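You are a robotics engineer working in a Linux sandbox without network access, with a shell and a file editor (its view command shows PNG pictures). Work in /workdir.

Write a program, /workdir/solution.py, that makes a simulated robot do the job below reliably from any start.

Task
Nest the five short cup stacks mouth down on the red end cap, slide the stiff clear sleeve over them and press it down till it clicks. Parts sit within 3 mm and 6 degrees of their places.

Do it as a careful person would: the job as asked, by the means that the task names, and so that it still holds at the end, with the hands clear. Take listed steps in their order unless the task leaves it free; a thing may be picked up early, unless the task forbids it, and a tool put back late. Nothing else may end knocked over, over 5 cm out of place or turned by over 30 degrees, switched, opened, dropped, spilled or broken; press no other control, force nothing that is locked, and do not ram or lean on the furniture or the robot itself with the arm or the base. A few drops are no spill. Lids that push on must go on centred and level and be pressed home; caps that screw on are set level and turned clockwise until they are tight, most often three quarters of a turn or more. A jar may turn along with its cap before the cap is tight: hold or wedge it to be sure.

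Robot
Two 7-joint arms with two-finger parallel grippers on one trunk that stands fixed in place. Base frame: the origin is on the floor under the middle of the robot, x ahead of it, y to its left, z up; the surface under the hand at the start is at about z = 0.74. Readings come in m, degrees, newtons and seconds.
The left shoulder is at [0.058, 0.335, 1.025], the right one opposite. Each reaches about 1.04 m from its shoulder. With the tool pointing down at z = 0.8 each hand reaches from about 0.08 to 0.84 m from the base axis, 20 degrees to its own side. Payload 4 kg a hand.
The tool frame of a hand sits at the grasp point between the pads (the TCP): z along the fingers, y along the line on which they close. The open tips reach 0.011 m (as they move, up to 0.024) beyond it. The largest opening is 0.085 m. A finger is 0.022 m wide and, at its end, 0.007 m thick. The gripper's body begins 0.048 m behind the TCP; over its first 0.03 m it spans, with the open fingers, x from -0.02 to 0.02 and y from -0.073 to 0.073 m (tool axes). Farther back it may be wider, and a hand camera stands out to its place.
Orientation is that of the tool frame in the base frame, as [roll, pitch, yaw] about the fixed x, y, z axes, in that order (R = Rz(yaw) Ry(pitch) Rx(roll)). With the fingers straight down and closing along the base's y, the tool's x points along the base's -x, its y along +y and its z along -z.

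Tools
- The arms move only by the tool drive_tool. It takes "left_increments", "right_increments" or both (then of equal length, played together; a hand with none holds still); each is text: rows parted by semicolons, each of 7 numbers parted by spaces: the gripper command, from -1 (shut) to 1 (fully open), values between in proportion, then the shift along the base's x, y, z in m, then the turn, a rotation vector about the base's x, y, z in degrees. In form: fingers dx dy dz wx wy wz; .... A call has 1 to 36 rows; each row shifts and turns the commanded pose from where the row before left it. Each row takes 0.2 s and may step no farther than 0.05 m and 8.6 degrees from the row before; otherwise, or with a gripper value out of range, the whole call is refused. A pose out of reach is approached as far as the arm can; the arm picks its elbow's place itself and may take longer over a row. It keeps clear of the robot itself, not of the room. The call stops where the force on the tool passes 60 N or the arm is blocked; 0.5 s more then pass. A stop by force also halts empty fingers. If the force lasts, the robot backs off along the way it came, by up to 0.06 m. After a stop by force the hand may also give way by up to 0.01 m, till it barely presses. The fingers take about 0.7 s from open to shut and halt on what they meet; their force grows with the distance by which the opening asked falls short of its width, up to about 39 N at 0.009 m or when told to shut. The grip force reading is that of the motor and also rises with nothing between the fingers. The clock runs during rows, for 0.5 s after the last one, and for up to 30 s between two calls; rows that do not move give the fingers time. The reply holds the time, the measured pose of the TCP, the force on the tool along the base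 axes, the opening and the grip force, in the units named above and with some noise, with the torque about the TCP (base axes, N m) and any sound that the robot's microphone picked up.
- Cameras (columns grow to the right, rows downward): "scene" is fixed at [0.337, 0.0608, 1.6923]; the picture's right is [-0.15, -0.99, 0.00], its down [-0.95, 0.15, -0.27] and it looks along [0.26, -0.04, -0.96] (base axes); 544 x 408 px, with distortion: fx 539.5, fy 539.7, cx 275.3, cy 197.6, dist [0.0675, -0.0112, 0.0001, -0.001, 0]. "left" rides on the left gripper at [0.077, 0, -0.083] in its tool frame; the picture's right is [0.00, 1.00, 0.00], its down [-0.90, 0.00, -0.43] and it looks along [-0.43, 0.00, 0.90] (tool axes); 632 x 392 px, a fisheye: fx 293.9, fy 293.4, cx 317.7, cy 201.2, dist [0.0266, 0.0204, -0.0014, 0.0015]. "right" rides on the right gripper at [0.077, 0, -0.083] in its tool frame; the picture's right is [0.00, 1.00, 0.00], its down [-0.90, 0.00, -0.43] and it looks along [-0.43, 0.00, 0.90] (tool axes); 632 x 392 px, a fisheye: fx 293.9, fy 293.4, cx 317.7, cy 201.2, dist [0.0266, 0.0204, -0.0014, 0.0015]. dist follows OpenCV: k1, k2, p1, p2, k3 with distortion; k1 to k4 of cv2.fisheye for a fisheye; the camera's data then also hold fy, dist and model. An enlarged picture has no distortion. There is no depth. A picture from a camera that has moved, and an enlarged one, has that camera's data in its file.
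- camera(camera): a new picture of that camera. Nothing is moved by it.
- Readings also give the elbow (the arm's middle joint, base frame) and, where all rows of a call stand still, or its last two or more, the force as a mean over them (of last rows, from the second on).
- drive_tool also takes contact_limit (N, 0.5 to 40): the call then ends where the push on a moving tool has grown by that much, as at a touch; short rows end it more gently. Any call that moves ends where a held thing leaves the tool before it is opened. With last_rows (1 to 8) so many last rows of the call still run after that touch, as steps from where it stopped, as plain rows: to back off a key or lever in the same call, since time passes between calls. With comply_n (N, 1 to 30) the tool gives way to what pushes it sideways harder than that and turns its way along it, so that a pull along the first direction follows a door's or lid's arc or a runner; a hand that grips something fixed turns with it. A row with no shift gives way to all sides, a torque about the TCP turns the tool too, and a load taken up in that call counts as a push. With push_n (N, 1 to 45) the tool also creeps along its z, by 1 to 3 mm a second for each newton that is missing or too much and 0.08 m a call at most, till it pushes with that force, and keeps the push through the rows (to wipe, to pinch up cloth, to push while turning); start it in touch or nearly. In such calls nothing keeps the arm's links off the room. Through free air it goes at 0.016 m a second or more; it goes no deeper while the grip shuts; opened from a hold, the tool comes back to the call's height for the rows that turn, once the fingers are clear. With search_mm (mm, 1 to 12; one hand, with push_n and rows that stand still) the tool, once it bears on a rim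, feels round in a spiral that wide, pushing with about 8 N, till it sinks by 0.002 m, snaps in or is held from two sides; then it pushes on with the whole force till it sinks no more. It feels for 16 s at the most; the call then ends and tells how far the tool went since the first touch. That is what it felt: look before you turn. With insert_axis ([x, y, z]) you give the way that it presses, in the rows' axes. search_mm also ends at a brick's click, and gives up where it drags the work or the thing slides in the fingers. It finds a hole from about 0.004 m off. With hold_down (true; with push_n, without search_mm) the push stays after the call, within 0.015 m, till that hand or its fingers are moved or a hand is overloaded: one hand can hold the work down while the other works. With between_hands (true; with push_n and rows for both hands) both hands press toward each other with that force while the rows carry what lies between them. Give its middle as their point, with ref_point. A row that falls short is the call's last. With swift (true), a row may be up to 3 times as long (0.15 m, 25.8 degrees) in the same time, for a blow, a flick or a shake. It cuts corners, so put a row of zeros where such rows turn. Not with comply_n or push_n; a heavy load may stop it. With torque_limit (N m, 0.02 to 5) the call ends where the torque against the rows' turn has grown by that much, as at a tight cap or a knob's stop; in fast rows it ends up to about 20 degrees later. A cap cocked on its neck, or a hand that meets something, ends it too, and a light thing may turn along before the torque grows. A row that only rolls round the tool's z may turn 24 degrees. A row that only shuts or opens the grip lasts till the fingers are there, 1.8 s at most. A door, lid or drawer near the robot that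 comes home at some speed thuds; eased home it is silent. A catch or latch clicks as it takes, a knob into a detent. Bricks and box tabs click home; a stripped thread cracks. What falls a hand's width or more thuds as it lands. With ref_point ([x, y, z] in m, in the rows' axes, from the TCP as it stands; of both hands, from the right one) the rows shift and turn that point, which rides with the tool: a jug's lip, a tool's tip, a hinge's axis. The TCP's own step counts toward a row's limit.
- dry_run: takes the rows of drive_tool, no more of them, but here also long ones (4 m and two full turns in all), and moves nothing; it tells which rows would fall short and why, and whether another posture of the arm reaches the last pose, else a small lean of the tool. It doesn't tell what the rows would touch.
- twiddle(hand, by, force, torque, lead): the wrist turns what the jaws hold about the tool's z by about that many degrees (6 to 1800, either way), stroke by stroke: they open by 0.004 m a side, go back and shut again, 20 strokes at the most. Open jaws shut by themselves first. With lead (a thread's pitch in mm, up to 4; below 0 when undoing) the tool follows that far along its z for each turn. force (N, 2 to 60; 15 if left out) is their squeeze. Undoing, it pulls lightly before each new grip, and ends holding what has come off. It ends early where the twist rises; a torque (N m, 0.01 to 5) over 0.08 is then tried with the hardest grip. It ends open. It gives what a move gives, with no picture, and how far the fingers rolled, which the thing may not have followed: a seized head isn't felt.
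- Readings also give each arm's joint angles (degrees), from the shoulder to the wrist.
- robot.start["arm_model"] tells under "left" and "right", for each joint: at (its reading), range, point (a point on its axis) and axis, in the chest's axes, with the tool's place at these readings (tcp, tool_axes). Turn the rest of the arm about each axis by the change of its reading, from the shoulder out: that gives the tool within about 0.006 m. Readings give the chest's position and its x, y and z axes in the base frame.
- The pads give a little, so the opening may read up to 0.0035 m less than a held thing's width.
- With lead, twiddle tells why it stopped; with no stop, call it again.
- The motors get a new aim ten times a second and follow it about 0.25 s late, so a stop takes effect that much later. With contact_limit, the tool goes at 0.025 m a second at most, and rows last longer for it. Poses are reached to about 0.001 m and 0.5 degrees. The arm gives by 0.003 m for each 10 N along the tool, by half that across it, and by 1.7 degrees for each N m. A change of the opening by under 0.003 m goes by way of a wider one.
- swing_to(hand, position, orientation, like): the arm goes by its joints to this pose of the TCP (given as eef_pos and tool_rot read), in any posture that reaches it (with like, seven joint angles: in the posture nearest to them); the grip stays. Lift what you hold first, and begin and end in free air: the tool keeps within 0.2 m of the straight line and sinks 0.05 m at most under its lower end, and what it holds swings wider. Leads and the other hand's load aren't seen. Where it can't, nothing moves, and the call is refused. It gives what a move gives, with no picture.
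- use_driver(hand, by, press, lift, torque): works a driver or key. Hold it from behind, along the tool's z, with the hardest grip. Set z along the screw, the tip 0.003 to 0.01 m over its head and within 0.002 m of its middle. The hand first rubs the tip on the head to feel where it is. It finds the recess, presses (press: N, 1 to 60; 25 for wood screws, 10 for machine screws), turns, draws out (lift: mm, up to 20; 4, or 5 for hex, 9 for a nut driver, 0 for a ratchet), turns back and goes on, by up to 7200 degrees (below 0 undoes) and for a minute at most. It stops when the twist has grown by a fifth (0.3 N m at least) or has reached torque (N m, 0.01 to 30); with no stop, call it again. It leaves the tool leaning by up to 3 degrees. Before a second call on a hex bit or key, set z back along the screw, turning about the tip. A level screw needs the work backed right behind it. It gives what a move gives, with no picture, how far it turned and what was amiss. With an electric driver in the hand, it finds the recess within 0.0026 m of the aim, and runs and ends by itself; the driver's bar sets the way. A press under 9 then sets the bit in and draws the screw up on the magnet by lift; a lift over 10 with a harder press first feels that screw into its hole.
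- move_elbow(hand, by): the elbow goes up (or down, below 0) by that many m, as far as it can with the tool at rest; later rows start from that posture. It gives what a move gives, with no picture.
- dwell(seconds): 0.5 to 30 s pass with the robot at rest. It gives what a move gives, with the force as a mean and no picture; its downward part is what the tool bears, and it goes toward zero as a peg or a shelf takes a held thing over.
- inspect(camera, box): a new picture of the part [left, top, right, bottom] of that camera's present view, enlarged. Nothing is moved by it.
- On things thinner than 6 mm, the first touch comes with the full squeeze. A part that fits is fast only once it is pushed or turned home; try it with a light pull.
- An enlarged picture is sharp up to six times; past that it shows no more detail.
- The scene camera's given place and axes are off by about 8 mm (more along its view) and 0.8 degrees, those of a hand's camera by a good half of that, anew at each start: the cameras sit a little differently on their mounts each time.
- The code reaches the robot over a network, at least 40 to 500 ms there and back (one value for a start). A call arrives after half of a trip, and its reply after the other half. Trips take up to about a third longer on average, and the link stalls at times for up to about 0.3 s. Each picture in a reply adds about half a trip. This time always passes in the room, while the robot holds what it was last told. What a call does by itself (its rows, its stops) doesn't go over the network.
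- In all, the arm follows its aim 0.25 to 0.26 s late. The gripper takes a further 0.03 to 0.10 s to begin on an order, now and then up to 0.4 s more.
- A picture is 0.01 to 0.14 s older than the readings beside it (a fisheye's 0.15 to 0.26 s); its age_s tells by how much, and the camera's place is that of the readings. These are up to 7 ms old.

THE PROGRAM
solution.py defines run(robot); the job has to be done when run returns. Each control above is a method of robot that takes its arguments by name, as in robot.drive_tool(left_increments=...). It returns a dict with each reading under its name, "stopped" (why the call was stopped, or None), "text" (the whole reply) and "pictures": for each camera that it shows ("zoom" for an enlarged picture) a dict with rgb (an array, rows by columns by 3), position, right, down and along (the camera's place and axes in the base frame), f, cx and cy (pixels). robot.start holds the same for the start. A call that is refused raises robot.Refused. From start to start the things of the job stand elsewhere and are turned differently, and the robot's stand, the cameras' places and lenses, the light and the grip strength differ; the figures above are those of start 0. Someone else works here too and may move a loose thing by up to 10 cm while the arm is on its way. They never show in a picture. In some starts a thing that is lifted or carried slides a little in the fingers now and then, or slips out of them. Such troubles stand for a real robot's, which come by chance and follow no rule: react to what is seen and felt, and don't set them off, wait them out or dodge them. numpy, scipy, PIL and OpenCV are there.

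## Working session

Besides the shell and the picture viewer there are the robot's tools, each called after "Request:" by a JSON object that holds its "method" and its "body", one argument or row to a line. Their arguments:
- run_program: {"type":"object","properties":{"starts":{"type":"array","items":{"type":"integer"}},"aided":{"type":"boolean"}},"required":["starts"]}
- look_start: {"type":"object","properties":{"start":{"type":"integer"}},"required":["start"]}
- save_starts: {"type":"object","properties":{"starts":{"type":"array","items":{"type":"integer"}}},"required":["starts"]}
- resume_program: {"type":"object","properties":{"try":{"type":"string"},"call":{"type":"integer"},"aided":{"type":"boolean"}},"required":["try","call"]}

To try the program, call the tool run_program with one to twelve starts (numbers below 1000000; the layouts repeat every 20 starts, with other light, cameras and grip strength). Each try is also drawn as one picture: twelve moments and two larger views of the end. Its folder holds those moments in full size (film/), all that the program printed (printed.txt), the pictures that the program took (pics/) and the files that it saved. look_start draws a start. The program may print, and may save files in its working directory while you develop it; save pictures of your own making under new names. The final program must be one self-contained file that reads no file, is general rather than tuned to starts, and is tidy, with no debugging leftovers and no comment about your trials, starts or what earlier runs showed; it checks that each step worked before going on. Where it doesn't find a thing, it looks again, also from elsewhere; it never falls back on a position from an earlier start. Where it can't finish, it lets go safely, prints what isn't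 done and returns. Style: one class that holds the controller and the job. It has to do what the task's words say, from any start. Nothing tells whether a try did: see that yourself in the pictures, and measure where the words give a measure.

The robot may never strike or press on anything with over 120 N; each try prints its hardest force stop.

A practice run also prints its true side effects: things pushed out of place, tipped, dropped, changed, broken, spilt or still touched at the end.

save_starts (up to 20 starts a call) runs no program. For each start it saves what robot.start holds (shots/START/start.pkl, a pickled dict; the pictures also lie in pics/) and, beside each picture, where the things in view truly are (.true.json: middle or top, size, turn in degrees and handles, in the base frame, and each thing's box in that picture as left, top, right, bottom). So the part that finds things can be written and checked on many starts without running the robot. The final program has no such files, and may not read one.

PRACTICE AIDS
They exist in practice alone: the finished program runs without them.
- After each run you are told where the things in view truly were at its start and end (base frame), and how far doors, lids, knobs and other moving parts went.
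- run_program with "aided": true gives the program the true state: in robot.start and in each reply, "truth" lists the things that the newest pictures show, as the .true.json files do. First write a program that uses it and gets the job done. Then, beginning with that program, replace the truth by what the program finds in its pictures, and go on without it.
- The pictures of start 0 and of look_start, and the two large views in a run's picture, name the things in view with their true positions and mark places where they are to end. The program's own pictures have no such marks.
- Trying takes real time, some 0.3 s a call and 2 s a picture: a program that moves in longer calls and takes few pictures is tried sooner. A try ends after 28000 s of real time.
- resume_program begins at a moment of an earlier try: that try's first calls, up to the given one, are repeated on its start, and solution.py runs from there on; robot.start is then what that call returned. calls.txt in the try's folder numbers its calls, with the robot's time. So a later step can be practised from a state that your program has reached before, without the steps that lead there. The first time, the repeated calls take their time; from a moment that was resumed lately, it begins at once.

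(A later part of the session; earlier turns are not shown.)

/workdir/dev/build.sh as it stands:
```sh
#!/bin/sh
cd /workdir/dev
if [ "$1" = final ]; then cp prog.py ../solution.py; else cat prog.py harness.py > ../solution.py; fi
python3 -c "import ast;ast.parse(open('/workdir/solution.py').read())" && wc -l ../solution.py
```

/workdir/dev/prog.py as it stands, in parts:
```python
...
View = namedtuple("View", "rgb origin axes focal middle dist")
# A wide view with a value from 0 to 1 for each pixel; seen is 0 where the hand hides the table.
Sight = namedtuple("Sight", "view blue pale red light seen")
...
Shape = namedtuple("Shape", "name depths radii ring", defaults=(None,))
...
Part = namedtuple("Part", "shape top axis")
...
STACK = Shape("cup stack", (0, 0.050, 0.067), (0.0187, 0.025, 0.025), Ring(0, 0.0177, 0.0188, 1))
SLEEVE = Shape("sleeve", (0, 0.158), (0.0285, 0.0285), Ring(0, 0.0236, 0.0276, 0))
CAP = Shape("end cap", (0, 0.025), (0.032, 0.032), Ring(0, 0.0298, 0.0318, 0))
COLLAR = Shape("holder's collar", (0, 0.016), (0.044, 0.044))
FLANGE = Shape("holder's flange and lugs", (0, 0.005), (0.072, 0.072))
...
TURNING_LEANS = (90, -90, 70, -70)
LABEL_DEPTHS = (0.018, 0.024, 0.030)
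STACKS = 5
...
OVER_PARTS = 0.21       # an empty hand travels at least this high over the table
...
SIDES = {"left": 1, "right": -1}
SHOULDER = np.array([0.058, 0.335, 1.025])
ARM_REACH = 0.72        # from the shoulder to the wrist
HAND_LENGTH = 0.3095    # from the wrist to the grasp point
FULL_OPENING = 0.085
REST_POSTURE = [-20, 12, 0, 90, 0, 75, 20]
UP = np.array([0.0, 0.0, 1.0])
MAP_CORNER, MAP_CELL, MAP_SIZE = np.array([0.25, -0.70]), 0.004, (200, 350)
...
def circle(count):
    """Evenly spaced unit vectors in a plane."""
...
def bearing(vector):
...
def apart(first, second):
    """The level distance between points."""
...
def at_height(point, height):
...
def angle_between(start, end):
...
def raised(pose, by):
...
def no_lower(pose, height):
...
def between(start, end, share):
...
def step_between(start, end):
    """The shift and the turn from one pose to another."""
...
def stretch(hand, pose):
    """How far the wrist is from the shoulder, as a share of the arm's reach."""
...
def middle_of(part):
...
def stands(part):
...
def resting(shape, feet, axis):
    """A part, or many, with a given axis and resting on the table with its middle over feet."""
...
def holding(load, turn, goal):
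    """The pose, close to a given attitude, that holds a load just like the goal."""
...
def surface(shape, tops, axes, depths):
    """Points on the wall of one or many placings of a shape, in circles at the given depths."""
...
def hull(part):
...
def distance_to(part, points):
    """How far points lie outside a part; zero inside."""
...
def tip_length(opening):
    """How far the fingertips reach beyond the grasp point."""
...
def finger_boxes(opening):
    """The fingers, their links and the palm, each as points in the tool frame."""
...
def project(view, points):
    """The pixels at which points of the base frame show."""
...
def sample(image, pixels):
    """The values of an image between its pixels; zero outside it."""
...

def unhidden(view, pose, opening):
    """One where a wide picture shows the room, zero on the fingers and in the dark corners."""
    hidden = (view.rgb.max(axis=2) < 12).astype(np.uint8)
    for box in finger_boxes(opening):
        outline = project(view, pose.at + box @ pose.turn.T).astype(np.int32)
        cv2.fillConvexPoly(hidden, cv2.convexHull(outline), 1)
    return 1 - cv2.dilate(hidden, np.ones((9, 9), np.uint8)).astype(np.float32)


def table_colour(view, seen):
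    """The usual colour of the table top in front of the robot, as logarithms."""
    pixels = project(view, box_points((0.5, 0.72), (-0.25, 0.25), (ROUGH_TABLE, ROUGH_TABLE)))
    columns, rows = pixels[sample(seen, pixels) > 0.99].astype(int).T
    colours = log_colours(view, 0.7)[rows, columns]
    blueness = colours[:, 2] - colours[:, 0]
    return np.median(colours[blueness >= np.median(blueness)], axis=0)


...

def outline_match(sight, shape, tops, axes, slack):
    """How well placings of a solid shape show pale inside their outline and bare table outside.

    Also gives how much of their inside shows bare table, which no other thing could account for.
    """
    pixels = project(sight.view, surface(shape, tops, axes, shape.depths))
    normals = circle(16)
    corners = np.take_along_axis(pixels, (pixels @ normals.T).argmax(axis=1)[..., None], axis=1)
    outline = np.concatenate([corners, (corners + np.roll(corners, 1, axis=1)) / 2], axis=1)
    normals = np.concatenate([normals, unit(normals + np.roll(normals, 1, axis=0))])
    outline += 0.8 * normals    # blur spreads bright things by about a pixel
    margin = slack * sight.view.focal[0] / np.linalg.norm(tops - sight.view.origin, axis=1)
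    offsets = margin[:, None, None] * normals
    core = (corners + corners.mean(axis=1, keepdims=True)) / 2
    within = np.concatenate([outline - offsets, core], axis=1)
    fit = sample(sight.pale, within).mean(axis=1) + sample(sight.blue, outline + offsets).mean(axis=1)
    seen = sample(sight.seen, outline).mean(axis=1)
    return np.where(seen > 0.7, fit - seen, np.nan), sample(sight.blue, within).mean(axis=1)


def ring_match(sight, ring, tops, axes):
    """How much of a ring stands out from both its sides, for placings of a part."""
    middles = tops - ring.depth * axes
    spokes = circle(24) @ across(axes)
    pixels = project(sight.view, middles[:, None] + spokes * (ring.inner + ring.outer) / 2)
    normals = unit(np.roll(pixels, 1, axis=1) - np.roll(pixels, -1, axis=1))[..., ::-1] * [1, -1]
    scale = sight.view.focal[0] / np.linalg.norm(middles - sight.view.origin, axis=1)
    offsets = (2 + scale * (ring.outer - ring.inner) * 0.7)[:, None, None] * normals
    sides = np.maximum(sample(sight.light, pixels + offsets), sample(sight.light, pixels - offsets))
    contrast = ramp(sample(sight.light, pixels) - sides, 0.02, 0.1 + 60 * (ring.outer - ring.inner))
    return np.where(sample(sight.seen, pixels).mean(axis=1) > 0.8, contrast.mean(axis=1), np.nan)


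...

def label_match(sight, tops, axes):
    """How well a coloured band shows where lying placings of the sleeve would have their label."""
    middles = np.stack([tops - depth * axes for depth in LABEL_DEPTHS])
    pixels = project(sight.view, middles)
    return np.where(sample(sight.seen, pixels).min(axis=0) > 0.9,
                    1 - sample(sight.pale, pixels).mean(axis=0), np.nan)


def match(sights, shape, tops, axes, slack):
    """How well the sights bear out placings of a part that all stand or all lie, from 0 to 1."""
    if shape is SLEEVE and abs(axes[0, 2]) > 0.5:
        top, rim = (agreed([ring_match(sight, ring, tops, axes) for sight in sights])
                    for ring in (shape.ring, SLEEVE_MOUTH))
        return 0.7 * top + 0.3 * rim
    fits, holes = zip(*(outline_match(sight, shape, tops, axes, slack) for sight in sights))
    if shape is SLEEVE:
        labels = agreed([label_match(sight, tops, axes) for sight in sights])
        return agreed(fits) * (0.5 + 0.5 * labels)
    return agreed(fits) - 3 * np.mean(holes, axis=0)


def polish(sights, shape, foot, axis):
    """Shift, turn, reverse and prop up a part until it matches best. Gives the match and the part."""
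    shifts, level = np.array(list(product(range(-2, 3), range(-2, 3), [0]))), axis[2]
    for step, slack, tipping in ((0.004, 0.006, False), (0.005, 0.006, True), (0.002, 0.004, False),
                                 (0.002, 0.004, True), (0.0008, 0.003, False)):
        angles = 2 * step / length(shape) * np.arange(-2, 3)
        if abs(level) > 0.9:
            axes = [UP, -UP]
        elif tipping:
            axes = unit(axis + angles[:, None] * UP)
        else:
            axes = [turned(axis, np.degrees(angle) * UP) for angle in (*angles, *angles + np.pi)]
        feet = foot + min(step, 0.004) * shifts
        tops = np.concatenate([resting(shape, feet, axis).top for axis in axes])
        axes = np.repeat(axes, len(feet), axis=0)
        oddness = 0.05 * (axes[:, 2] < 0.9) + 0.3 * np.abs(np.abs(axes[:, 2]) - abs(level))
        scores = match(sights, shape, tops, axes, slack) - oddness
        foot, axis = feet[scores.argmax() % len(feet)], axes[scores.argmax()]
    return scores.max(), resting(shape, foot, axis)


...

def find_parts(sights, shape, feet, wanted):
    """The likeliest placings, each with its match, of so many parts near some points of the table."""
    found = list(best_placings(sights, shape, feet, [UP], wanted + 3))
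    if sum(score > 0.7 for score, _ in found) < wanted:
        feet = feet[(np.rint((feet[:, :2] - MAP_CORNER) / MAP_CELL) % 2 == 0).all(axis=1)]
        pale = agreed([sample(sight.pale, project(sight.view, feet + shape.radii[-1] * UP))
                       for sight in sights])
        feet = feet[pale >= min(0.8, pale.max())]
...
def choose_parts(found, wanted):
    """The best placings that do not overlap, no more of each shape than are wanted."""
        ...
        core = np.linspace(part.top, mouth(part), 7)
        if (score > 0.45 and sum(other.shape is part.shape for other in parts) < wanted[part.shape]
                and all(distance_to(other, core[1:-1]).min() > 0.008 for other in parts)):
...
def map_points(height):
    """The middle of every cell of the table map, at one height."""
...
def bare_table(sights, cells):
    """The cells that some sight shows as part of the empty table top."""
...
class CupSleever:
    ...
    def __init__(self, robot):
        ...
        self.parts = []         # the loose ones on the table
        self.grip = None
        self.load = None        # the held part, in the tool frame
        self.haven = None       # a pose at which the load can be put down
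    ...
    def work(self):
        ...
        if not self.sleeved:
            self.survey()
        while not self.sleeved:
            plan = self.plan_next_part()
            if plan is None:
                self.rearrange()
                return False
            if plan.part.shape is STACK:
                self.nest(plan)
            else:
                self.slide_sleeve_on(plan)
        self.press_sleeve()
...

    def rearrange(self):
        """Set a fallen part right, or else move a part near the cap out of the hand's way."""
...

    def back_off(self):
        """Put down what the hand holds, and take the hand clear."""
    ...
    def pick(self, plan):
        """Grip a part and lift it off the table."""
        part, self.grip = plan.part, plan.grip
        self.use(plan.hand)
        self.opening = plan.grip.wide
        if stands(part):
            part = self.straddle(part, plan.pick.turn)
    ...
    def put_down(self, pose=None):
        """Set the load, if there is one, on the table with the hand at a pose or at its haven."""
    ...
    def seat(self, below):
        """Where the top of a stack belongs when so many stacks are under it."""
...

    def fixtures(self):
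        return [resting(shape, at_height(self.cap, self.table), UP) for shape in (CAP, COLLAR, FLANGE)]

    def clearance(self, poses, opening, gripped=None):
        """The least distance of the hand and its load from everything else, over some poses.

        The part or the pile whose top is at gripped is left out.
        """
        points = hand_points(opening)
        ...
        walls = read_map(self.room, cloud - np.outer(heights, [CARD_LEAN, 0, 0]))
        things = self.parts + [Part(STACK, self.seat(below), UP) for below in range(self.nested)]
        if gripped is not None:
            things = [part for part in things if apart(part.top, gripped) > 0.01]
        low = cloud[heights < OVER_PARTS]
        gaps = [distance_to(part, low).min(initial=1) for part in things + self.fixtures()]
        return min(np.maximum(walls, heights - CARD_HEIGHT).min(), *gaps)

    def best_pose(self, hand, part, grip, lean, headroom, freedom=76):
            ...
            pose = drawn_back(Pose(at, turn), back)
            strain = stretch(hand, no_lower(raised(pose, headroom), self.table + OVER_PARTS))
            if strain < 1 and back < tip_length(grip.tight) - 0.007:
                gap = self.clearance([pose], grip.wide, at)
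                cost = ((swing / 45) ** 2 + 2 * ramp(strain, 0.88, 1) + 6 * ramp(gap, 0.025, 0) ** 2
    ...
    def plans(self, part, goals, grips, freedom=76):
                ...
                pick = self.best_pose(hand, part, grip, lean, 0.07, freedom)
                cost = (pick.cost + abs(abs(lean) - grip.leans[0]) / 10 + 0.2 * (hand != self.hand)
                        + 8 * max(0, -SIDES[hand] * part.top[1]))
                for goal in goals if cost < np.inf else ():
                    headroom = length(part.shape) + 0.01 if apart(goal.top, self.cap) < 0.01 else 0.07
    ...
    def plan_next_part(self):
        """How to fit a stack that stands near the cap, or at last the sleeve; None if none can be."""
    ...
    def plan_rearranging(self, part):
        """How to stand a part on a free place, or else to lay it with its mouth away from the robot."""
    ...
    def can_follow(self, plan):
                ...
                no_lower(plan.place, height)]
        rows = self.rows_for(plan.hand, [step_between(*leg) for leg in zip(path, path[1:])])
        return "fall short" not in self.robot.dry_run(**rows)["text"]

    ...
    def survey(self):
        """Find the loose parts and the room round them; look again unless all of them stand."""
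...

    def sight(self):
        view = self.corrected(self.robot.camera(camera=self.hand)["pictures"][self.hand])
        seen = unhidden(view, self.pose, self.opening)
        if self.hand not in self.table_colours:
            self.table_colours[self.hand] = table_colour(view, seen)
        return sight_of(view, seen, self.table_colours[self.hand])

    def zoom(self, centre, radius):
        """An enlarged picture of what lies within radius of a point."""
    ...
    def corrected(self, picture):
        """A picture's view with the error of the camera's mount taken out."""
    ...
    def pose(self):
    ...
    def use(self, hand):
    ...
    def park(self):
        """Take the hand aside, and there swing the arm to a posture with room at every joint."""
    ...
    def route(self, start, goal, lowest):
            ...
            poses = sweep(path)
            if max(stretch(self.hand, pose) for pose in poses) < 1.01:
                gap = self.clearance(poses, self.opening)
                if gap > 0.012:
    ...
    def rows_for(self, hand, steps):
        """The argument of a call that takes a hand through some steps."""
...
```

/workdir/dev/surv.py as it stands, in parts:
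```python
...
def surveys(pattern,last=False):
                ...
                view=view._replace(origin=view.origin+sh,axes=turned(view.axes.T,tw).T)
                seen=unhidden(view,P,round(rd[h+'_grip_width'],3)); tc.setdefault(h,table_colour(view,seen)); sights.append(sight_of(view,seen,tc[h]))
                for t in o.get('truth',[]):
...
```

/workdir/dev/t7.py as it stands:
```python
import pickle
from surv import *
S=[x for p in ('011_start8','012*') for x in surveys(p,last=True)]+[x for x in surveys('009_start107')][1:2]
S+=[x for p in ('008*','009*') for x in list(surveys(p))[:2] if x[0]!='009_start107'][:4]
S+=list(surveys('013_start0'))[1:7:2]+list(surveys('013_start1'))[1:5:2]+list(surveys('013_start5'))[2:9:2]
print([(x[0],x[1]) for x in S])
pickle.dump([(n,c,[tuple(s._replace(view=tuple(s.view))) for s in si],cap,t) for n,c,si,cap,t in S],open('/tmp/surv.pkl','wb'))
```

View /workdir/dev/a.png

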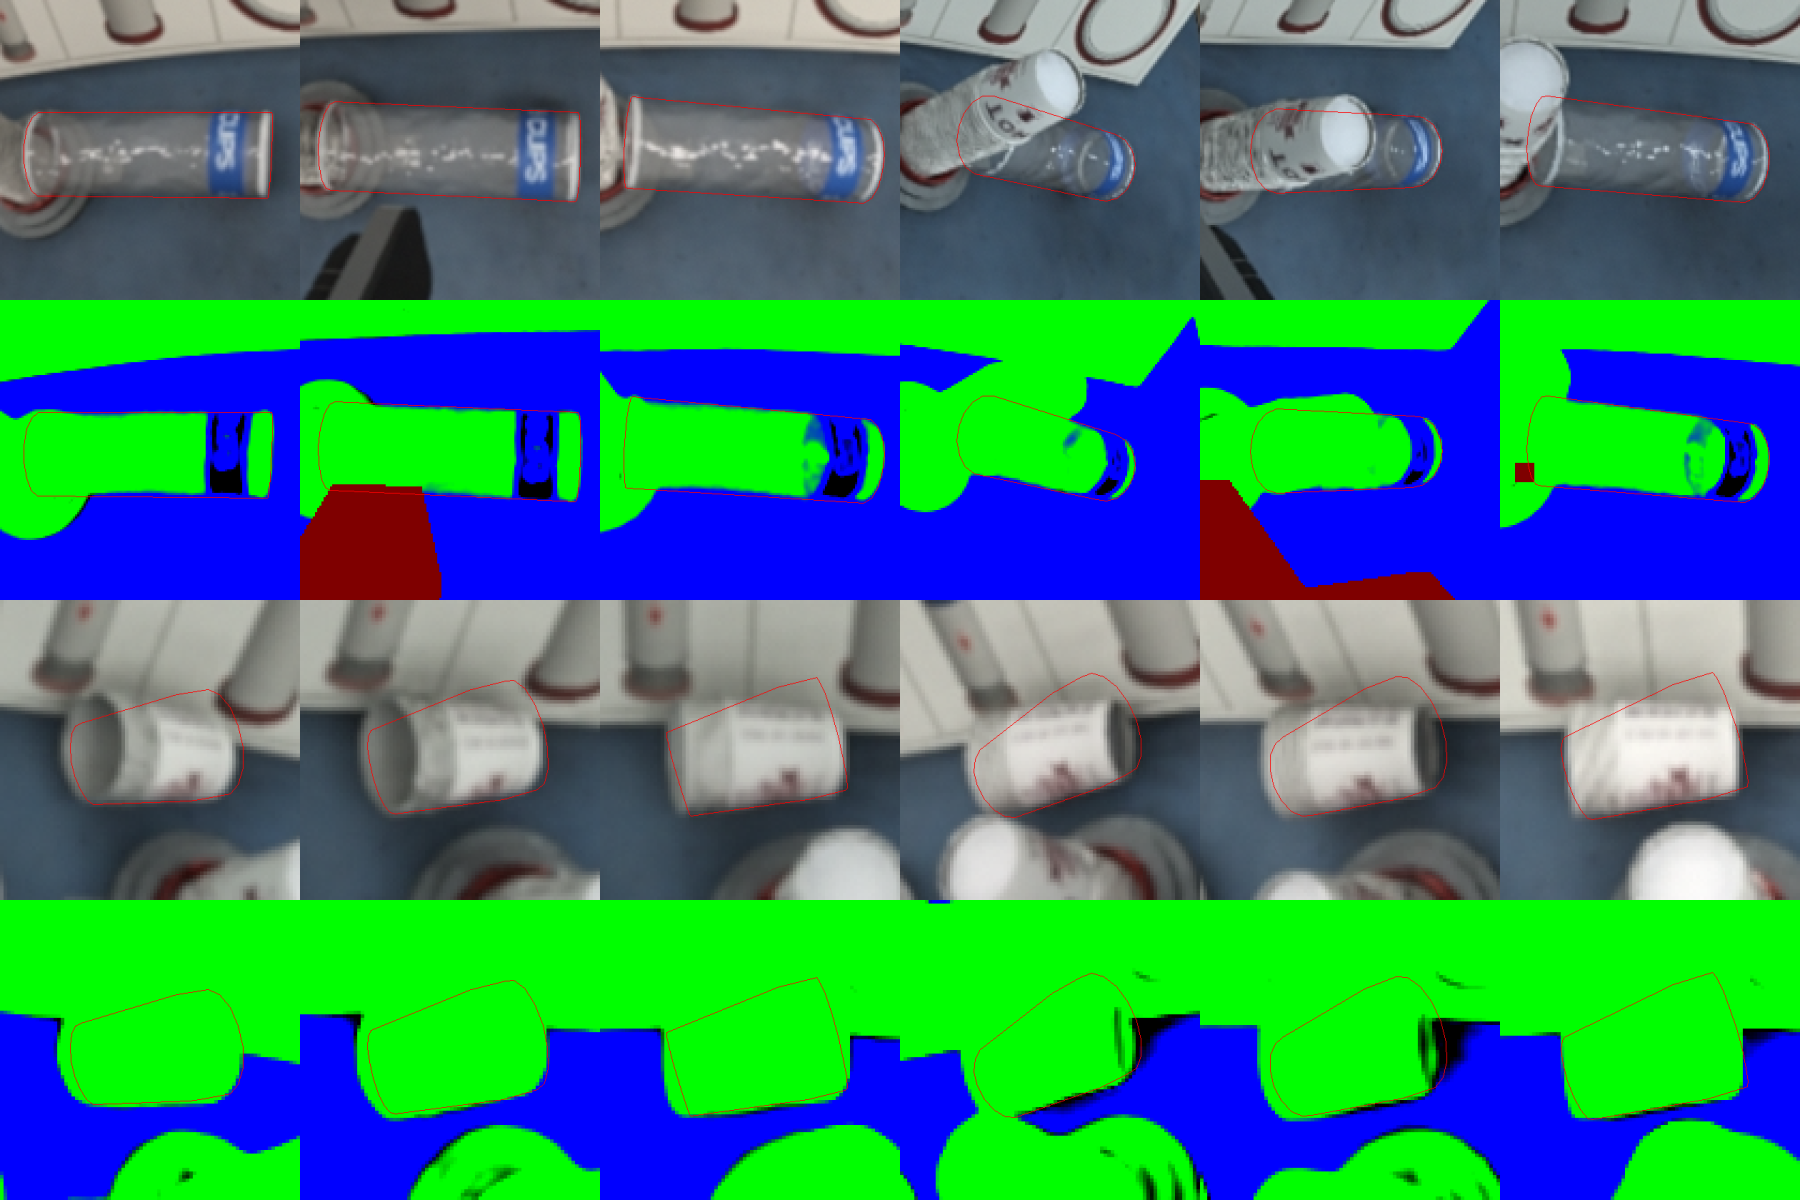

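```bash
cd /workdir/dev; python3 - <<'E'
s=open('prog.py').read()
old=s[s.index("def unhidden("):s.index("def table_colour(")]
new='''def uncovered(view, solids):
    """One where a wide picture shows the room, zero on some convex solids and in dark corners."""
    hidden = (view.rgb.max(axis=2) < 12).astype(np.uint8)
    for points in solids:
        cv2.fillConvexPoly(hidden, cv2.convexHull(project(view, points).astype(np.int32)), 1)
    return 1 - cv2.dilate(hidden, np.ones((9, 9), np.uint8)).astype(np.float32)


'''
old=s[s.index("def outline_match("):s.index("def ring_match(")]
new='''def outline_match(sight, shape, tops, axes, slack):
    """How well placings of a solid shape show pale inside their outline and bare table outside.

    Also gives how much of their inside shows bare table, which no other thing could account for.
    """
    pixels = project(sight.view, surface(shape, tops, axes, shape.depths))
    corners = np.take_along_axis(pixels, (pixels @ circle(16).T).argmax(axis=1)[..., None], axis=1)
    edges = np.roll(corners, -1, axis=1) - corners
    normals = np.tile(circle(32)[1::2], (2, 1))
    # Blur spreads bright things by about a pixel.
    outline = np.concatenate([corners + edges / 3, corners + 2 * edges / 3], axis=1) + 0.8 * normals
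    margin = slack * sight.view.focal[0] / np.linalg.norm(tops - sight.view.origin, axis=1)
    offsets = margin[:, None, None] * normals
    core = (outline + outline.mean(axis=1, keepdims=True)) / 2
    pale, blue = ((2 * sample(image, outline - offsets) + sample(image, core)) / 3
                  for image in (sight.pale, sight.blue))
    weights = np.tile(np.linalg.norm(edges, axis=2) + W0, 2) ** WP
    seen = weights * (sample(sight.seen, outline + offsets) * sample(sight.seen, outline - offsets))
    fit = (seen * (pale + sample(sight.blue, outline + offsets) - 1)).sum(axis=1)
    share = seen.sum(axis=1) / weights.sum(axis=1)
    fit = fit / weights.sum(axis=1) / np.maximum(share, 0.01) ** SP
    return np.where(share > SMIN, fit, np.nan), blue.mean(axis=1)


W0,WP,SP,SMIN=0.5,1,0.5,0.55
'''
s=s.replace(old,new)
open('prog.py','w').write(s)
E
cat > t8.py <<'E'
import pickle,time,sys
from prog import *
import prog
np.set_printoptions(precision=2,suppress=True,linewidth=200)
S=pickle.load(open('/tmp/surv.pkl','rb'))
MASK=1
for a in sys.argv[3:]: setattr(prog,a.split("=")[0],float(a.split("=")[1]))
kind=lambda p:'S' if p.axis[2]>.9 else 'I' if p.axis[2]<-.9 else 'L'
def masked(s,solids):
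    h=np.zeros(s.seen.shape,np.uint8)
    for p in solids: cv2.fillConvexPoly(h,cv2.convexHull(np.rint(project(s.view,hull(p))).astype(np.int32)),1)
    k=1-cv2.dilate(h,np.ones((3,3),np.uint8)).astype(np.float32)
    return s._replace(pale=s.pale*k,seen=s.seen*k,blue=s.blue*k)
for n,c,si,cap,T in S[int(sys.argv[1]):int(sys.argv[2])]:
    sights=[Sight(View(*s[0]),*s[1:]) for s in si]
    nested=sum(apart(t['centre'],cap)<0.03 for t in T)
    T=[t for t in T if apart(t['centre'],cap)>0.03 and t['centre'][2]>0.7]
    cells=map_points(cap[2]-0.025); t=time.time()
    bare=bare_table(sights,cells); near=(distance_transform_edt(~bare)*MAP_CELL<0.045)&(apart(cells,cap)>0.05)
    solids=[resting(sh,cap-0.025*UP,UP) for sh in (CAP,COLLAR,Shape('f',(0,.005),(.051,.051)))]+[Part(STACK,cap+(0.054+0.021*i)*UP,UP) for i in range(nested)]
    if getattr(prog,'MASK',1): sights=[masked(s,solids) for s in sights]
    W={STACK:sum('five' in t['name'] for t in T),SLEEVE:1}
    C=find_parts(sights,STACK,cells[near&~bare],W[STACK])+find_parts(sights,SLEEVE,cells[near],1); parts=choose_parts(C,W)
    line=f'{n} {c} {len(parts)}/{len(T)}'; used=set(); out=[]
    for t in T:
        sh=STACK if 'five' in t['name'] else SLEEVE
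        cs=[(s,p) for s,p in C if p.shape is sh and apart(middle_of(p),t['centre'])<0.035]; used|={id(p) for s,p in cs}
        got=[p for p in parts if p.shape is sh and apart(middle_of(p),t['centre'])<0.035]
        if t['tilt']>2 or len(got)!=1 or kind(got[0])!='S': line+=f" | {t['name'][0]}{max([s for s,p in cs],default=0):.2f} "+''.join(f"{kind(p)} e{np.linalg.norm(middle_of(p)-t['centre'])*1e3:.0f} @{bearing(p.axis):.0f}/{np.degrees(np.arccos(p.axis[2]))-t['tilt']:.0f}" for p in got)
        else: out.append(max(s for s,p in cs))
    print(line,'| stand %.2f'%min(out,default=9),'false',' '.join(f'{p.shape.name[0]}{kind(p)}{s:.2f}' for s,p in sorted(C,key=lambda e:-e[0]) if id(p) not in used)[:20])
E
cat > t8.sh <<'E'
(python3 t8.py 0 9 "$@" > /tmp/a.txt &  python3 t8.py 9 30 "$@" > /tmp/b.txt; wait); cat /tmp/a.txt /tmp/b.txt
E
time sh t8.sh
```

```text
011_start8 119 6/6 | f0.88 L e3 @-132/-1 | f0.80 L e3 @133/3 | s0.78 L e3 @68/-1 | stand 0.89 false sL0.58 sL0.50 sL0.49
012_start11 117 5/5 | f0.63 L e1 @45/2 | s0.67 L e2 @91/0 | stand 0.75 false sL0.57 sL0.56 cL0.44
012_start13 116 6/6 | f0.87 L e3 @-68/-2 | f0.85 L e2 @-153/-2 | s0.77 L e1 @-134/0 | stand 0.95 false sL0.70 sL0.53 cL0.43
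012_start16 117 6/6 | f0.87 L e0 @-161/2 | f0.89 L e2 @-44/-2 | s0.65 L e2 @179/0 | stand 0.96 false sL0.65 cL0.49 cL0.46
012_start2 98 6/6 | f0.83 L e1 @158/2 | s0.68 L e1 @159/0 | stand 0.90 false sL0.62 cL0.45 sL0.39
012_start3 118 6/6 | f0.89 L e2 @90/-2 | f0.90 L e2 @112/-2 | s0.73 L e4 @-89/-2 | stand 0.69 false sL0.73 sL0.49 sL0.48
012_start5 120 6/6 | f0.80 L e2 @-154/-2 | f0.93 L e2 @68/-1 | s0.76 L e1 @136/-1 | stand 0.82 false sL0.64 sL0.49 sL0.43
009_start107 119 4/4 | f0.73 L e3 @50/-1 | stand 0.83 false cL0.28 cL0.22 cL0.20
008_start100 40 6/6 | stand 0.80 false cS0.20 cS0.18 sS0.17
008_start111 40 6/6 | stand 0.81 false cS0.19 cS0.19 cS0.18
009_start102 39 6/6 | stand 0.94 false cS0.20 cS0.20 sS0.19
009_start103 40 6/6 | stand 0.64 false cL0.30 cL0.26 cL0.24
013_start0 73 6/6 | f0.45 L e2 @-86/-2 | stand 0.84 false cL0.30 cL0.27 cL0.27
013_start0 221 3/4 | f0.72 L e3 @164/-1 | f0.87 L e2 @112/-2 | f0.44  | stand 0.82 false cL0.31 cL0.28 cL0.26
013_start0 304 3/4 | f0.91 L e2 @112/-2 | f0.45  | stand 0.83 false cL0.28 cL0.28 cL0.24
013_start1 71 6/6 | f0.84 L e1 @161/2 | stand 0.91 false cL0.29 cL0.27 cL0.25
013_start1 253 2/2 | f0.78 L e2 @147/-1 | stand 0.90 false cL0.29 cL0.25 cL0.23
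013_start5 196 3/3 | f0.90 L e2 @134/-2 | f0.91 L e2 @-102/-2 | stand 0.89 false cL0.28 cL0.25 cS0.21
013_start5 311 2/2 | stand 0.84 false cS0.19 sS0.19 sS0.18
013_start5 391 2/2 | stand 0.87 false cS0.20 sS0.20 cS0.19
013_start5 489 1/1 | s0.73 L e11 @-94/-8 | stand 9.00 false sL0.47 sL0.36 sL0.35
real	2m18.651s
user	3m34.006s
sys	0m31.176s
```

```bash
cd /workdir/dev; python3 - <<'E'
s=open('prog.py').read()
old=s[s.index("def label_match("):s.index("def match(")]
new='''def label_match(sight, tops, axes):
    """How well lying placings of the sleeve show a coloured band between pale stretches."""
    middles = np.stack([tops - depth * axes for depth in LABEL_DEPTHS])
    pixels = project(sight.view, middles)
    pale = sample(sight.pale, pixels)
    return np.where(sample(sight.seen, pixels).min(axis=0) > 0.9,
                    pale[0] * (1 - pale[1:-1].mean(axis=0)) * pale[-1], np.nan)


'''
s=s.replace(old,new).replace("LABEL_DEPTHS = (0.018, 0.024, 0.030)","LABEL_DEPTHS = (0.004, 0.018, 0.024, 0.030, 0.06)")
open('prog.py','w').write(s)
E
time sh t8.sh WP=0.5
```

```text
011_start8 119 6/6 | f0.88 L e3 @-132/-1 | f0.78 L e2 @136/3 | s0.71 L e8 @69/-6 | stand 0.90 false cL0.30 cL0.27 cL0.24
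012_start11 117 5/5 | f0.68 L e1 @45/2 | s0.70 L e3 @93/-1 | stand 0.74 false cL0.45 cS0.43 sL0.40
012_start13 116 6/6 | f0.88 L e2 @-68/-2 | f0.86 L e2 @-153/-2 | s0.72 L e2 @-136/-1 | stand 0.95 false cL0.48 cL0.30 sL0.29
012_start16 117 6/6 | f0.87 L e0 @-161/2 | f0.88 L e2 @-43/-2 | s0.71 L e2 @-179/-2 | stand 0.96 false cL0.48 cL0.48 sL0.37
012_start2 98 6/6 | f0.81 L e1 @158/2 | s0.68 L e1 @157/0 | stand 0.91 false sL0.40 cL0.37 cL0.30
012_start3 118 6/6 | f0.90 L e2 @90/-2 | f0.90 L e2 @112/-2 | s0.72 L e7 @-89/-5 | stand 0.73 false cL0.47 cS0.45 cL0.32
012_start5 120 6/6 | f0.83 L e2 @-154/-2 | f0.93 L e2 @68/-1 | s0.76 L e2 @135/-2 | stand 0.82 false cS0.26 cL0.25 sL0.25
009_start107 119 4/4 | f0.71 L e3 @50/-1 | stand 0.83 false cL0.27 cL0.23 cL0.22
008_start100 40 6/6 | stand 0.82 false cS0.25 cS0.21 sS0.17
008_start111 40 6/6 | stand 0.81 false cS0.26 cS0.20 cS0.20
009_start102 39 6/6 | stand 0.95 false cS0.26 cS0.20 sS0.19
009_start103 40 6/6 | stand 0.69 false cS0.28 cL0.26 cL0.25
013_start0 73 5/6 | f0.44  | stand 0.83 false cL0.26 cS0.22 cS0.21
013_start0 221 3/4 | f0.76 L e2 @164/-1 | f0.88 L e2 @112/-2 | f0.44  | stand 0.82 false cL0.26 cL0.26 cS0.23
013_start0 304 3/4 | f0.92 L e2 @112/-2 | f0.44  | stand 0.83 false cL0.25 cL0.24 cS0.22
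013_start1 71 6/6 | f0.85 L e1 @161/2 | stand 0.87 false cL0.24 cS0.24 cL0.24
013_start1 253 2/2 | f0.79 L e2 @147/-1 | stand 0.90 false cS0.26 cL0.23 cL0.23
013_start5 196 3/3 | f0.91 L e2 @134/-2 | f0.92 L e2 @-102/-2 | stand 0.89 false cS0.27 cL0.25 cL0.21
013_start5 311 2/2 | stand 0.84 false cS0.24 cS0.21 sS0.19
013_start5 391 2/2 | stand 0.87 false cS0.23 cS0.22 sS0.20
013_start5 489 1/1 | s0.59 L e11 @-94/-8 | stand 9.00 false sL0.26 cS0.21 cS0.18
real	2m39.582s
user	3m50.516s
sys	0m54.718s
```

```bash
cd /workdir/dev; python3 - <<'E'
s=open('prog.py').read(); v2=open('prog_v2.py').read()
def part(t,a,b): return t[t.index(a):t.index(b)]
def rep(a,b):
    global s
    assert s.count(a)==1,(s.count(a),a); s=s.replace(a,b)
rep(part(s,"def polish(","def find_parts("),part(v2,"def polish(","def find_parts("))
rep(part(s,"def outline_match(","def ring_match("),'''def outline_match(sight, shape, tops, axes, slack):
    """How well placings of a solid shape show pale inside their outline and bare table outside.

    Also gives how much of their inside shows bare table, which no other thing could account for.
    """
    pixels = project(sight.view, surface(shape, tops, axes, shape.depths))
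    corners = np.take_along_axis(pixels, (pixels @ circle(16).T).argmax(axis=1)[..., None], axis=1)
    edges = np.roll(corners, -1, axis=1) - corners
    normals = np.tile(circle(32)[1::2], (2, 1))
    outline = np.concatenate([corners + edges / 3, corners + 2 * edges / 3], axis=1)
    outline += 0.8 * normals    # blur spreads bright things by about a pixel
    margin = slack * sight.view.focal[0] / np.linalg.norm(tops - sight.view.origin, axis=1)
    inside, outside = (outline + side * margin[:, None, None] * normals for side in (-1, 1))
    core = (outline + outline.mean(axis=1, keepdims=True)) / 2
    pale, holes = ((2 * sample(image, inside) + sample(image, core)) / 3
                   for image in (sight.pale, sight.blue))
    weights = np.tile(np.sqrt(np.linalg.norm(edges, axis=2) + 0.5), 2)
    weights *= sample(sight.seen, inside) * sample(sight.seen, outside) / weights.sum(axis=1)[:, None]
    fit, seen = (weights * (pale + sample(sight.blue, outside) - 1)).sum(axis=1), weights.sum(axis=1)
    return fit / np.sqrt(np.where(seen > 0.55, seen, np.nan)), holes.mean(axis=1)


''')
rep(part(s,"def unhidden(","def table_colour("),'''def unhidden(view, solids):
    """One where a wide picture shows the room, zero on some convex solids and in dark corners."""
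    hidden = (view.rgb.max(axis=2) < 12).astype(np.uint8)
    for points in solids:
        cv2.fillConvexPoly(hidden, cv2.convexHull(project(view, points).astype(np.int32)), 1)
    return 1 - cv2.dilate(hidden, np.ones((7, 7), np.uint8)).astype(np.float32)


''')
rep("score > 0.45 and","score > 0.37 and")
rep("seen is 0 where the hand hides the table","seen is 0 where known things are in view")
rep('''    def sight(self):
        view = self.corrected(self.robot.camera(camera=self.hand)["pictures"][self.hand])
        seen = unhidden(view, self.pose, self.opening)
''','''    def sight(self):
        """A wide picture, with the fingers and whatever is known of the pile left out."""
        view = self.corrected(self.robot.camera(camera=self.hand)["pictures"][self.hand])
        solids = [self.pose.at + box @ self.pose.turn.T for box in finger_boxes(self.opening)]
        if self.cap is not None:
            solids += [hull(part) for part in self.fixtures() if part.shape is not FLANGE]
        seen = unhidden(view, solids)
''')
rep('''    def fixtures(self):
        return [resting(shape, at_height(self.cap, self.table), UP) for shape in (CAP, COLLAR, FLANGE)]
''','''    def fixtures(self):
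        """The holder, the cap and the stacks on it."""
        foot = at_height(self.cap, self.table)
        return ([resting(shape, foot, UP) for shape in (CAP, COLLAR, FLANGE)]
                + [Part(STACK, self.seat(below), UP) for below in range(self.nested)])
''')
rep('''        The part or the pile whose top is at gripped is left out.
''','''        The stacks that the hand is about to grip or to add to, at gripped, are left out.
''')
rep('''        things = self.parts + [Part(STACK, self.seat(below), UP) for below in range(self.nested)]
        if gripped is not None:
            things = [part for part in things if apart(part.top, gripped) > 0.01]
        low = cloud[heights < OVER_PARTS]
        gaps = [distance_to(part, low).min(initial=1) for part in things + self.fixtures()]
''','''        things = [part for part in self.parts + self.fixtures()
                  if gripped is None or part.shape is not STACK or apart(part.top, gripped) > 0.01]
        low = cloud[heights < OVER_PARTS]
        gaps = [distance_to(part, low).min(initial=1) for part in things]
''')
# inner reach
rep('''ARM_REACH = 0.72        # from the shoulder to the wrist
''','''ARM_REACH = 0.72        # from the shoulder to the wrist
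LEAST_STRETCH = 0.37    # the share of that reach at which the elbow is fully bent
''')
rep('''            strain = stretch(hand, no_lower(raised(pose, headroom), self.table + OVER_PARTS))
            if strain < 1 and back < tip_length(grip.tight) - 0.007:
''','''            above = no_lower(raised(pose, headroom), self.table + OVER_PARTS)
            strain = stretch(hand, above)
            cramped = min(stretch(hand, between(pose, above, share)) for share in (0, 0.4, 0.7, 1))
            if LEAST_STRETCH < cramped and strain < 1 and back < tip_length(grip.tight) - 0.007:
''')
rep('''            if max(stretch(self.hand, pose) for pose in poses) < 1.01:
''','''            if all(LEAST_STRETCH - 0.01 < stretch(self.hand, pose) < 1.01 for pose in poses):
''')
rep('''        rows = self.rows_for(plan.hand, [step_between(*leg) for leg in zip(path, path[1:])])
''','''        steps = [step_between(*leg) / 6 for leg in zip(path, path[1:])]
        rows = self.rows_for(plan.hand, np.repeat(steps, 6, axis=0))
''')
# tried plans
rep('''        self.grip = None
        self.load = None        # the held''','''        self.tried = []         # the poses at which the hands have been sent to grip
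        self.grip = None
        self.load = None        # the held''')
rep('''        part, self.grip = plan.part, plan.grip
        self.use(plan.hand)
''','''        part, self.grip = plan.part, plan.grip
        self.tried.append(plan.pick)
        self.use(plan.hand)
''')
rep('''                cost = (pick.cost + abs(abs(lean) - grip.leans[0]) / 10 + 0.2 * (hand != self.hand)
                        + 8 * max(0, -SIDES[hand] * part.top[1]))
''','''                tries = sum(apart(pose.at, pick.pose.at) < 0.01
                            and angle_between(pose.turn, pick.pose.turn) < 6 for pose in self.tried)
                cost = (pick.cost + abs(abs(lean) - grip.leans[0]) / 10 + 0.2 * (hand != self.hand)
                        + 8 * max(0, -SIDES[hand] * part.top[1]) + tries ** 2)
''')
# fallen first
rep('''            self.survey()
        while not self.sleeved:
            plan = self.plan_next_part()
            if plan is None:
                self.rearrange()
                return False
''','''            self.survey()
            if self.rearrange([part for part in self.parts if not stands(part)]):
                return False
        while not self.sleeved:
            plan = self.plan_next_part()
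            if plan is None:
                if not self.rearrange(list(filter(stands, self.parts))):
                    print("No part is within reach.")
                return False
''')
rep(part(s,"    def rearrange(self):","    def back_off("),'''    def rearrange(self, parts):
        """Set one of some parts right, or out of the hand's way. Tells whether there was a way."""
        for part in sorted(parts, key=lambda part: apart(part.top, self.cap)):
            self.park()
            plan = self.plan_rearranging(part)
            if plan:
                self.pick(plan)
                self.put_down(holding(self.load, plan.place.turn, plan.goal))
                return True
        return False

''')
open('prog.py','w').write(s)
h=open('harness.py').read()
open('harness.py','w').write(h)
t=open('surv.py').read()
t=t.replace("seen=unhidden(view,P,round(rd[h+'_grip_width'],3));","nested=sum(apart(t['centre'],cap)<0.03 and 'five' in t['name'] for t in o.get('truth',[])); seen=unhidden(view,[P.at+b@P.turn.T for b in finger_boxes(round(rd[h+'_grip_width'],3))]+[hull(p) for p in [resting(sh,cap-0.025*UP,UP) for sh in (CAP,COLLAR)]+[Part(STACK,cap+(0.054+0.021*i)*UP,UP) for i in range(nested)]]);")
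open('surv.py','w').write(t)
E
python3 t7.py >/dev/null; time sh t8.sh MASK=0
```

```text
011_start8 119 6/6 | f0.88 L e3 @-132/-1 | f0.70 L e3 @134/-1 | s0.69 L e2 @68/0 | stand 0.90 false cL0.30 cL0.27 cL0.24
012_start11 117 5/5 | f0.62 L e2 @45/-2 | s0.74 L e2 @94/0 | stand 0.74 false cL0.49 cS0.44 sL0.42
012_start13 116 6/6 | f0.88 L e2 @-68/-2 | f0.85 L e2 @-153/-2 | s0.71 L e2 @-134/0 | stand 0.96 false cL0.48 sL0.29 cS0.26
012_start16 117 6/6 | f0.84 L e2 @-162/-2 | f0.87 L e2 @-43/-2 | s0.73 L e1 @179/0 | stand 0.96 false cL0.40 cL0.37 sL0.37
012_start2 98 6/6 | f0.74 L e2 @160/-2 | s0.69 L e1 @157/0 | stand 0.90 false sL0.39 cL0.36 cL0.29
012_start3 118 6/6 | f0.90 L e2 @90/-2 | f0.90 L e2 @112/-2 | s0.71 L e1 @-91/0 | stand 0.73 false cL0.49 cS0.45 cL0.33
012_start5 120 6/6 | f0.83 L e2 @-154/-2 | f0.93 L e2 @68/-1 | s0.77 L e1 @135/0 | stand 0.84 false sL0.25 cL0.23 cS0.23
009_start107 119 4/4 | f0.71 L e3 @49/-1 | stand 0.83 false cL0.27 cL0.23 cL0.22
008_start100 40 6/6 | stand 0.82 false cS0.25 cS0.21 sS0.17
008_start111 40 6/6 | stand 0.81 false cS0.26 cS0.20 cS0.20
009_start102 39 6/6 | stand 0.95 false cS0.26 cS0.20 sS0.19
009_start103 40 6/6 | stand 0.69 false cS0.28 cL0.26 cL0.25
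013_start0 73 6/6 | f0.44 L e2 @-87/-2 | stand 0.82 false cL0.26 cS0.22 cS0.21
013_start0 221 4/4 | f0.76 L e2 @164/-1 | f0.88 L e2 @112/-2 | f0.43 L e3 @102/-2 | stand 0.82 false cL0.26 cL0.26 cS0.23
013_start0 304 4/4 | f0.91 L e2 @112/-2 | f0.43 L e2 @-87/-2 | stand 0.83 false cL0.24 cL0.22 cS0.22
013_start1 71 6/6 | f0.85 L e2 @161/-2 | stand 0.88 false cL0.24 cL0.24 cS0.24
013_start1 253 2/2 | f0.79 L e2 @147/-1 | stand 0.90 false cS0.26 cL0.23 cL0.23
013_start5 196 3/3 | f0.91 L e2 @134/-2 | f0.92 L e2 @-102/-2 | stand 0.89 false cS0.27 cL0.25 cL0.23
013_start5 311 2/2 | stand 0.84 false cS0.24 cS0.21 sS0.19
013_start5 391 2/2 | stand 0.87 false cS0.23 cS0.22 sS0.20
013_start5 489 1/1 | s0.59 L e13 @-94/-9 | stand 9.00 false sL0.27 cS0.21 cS0.20
real	2m26.766s
user	3m36.004s
sys	0m37.715s
```

```bash
cd /workdir/dev; ./build.sh
```

```text
1316 ../solution.py
```

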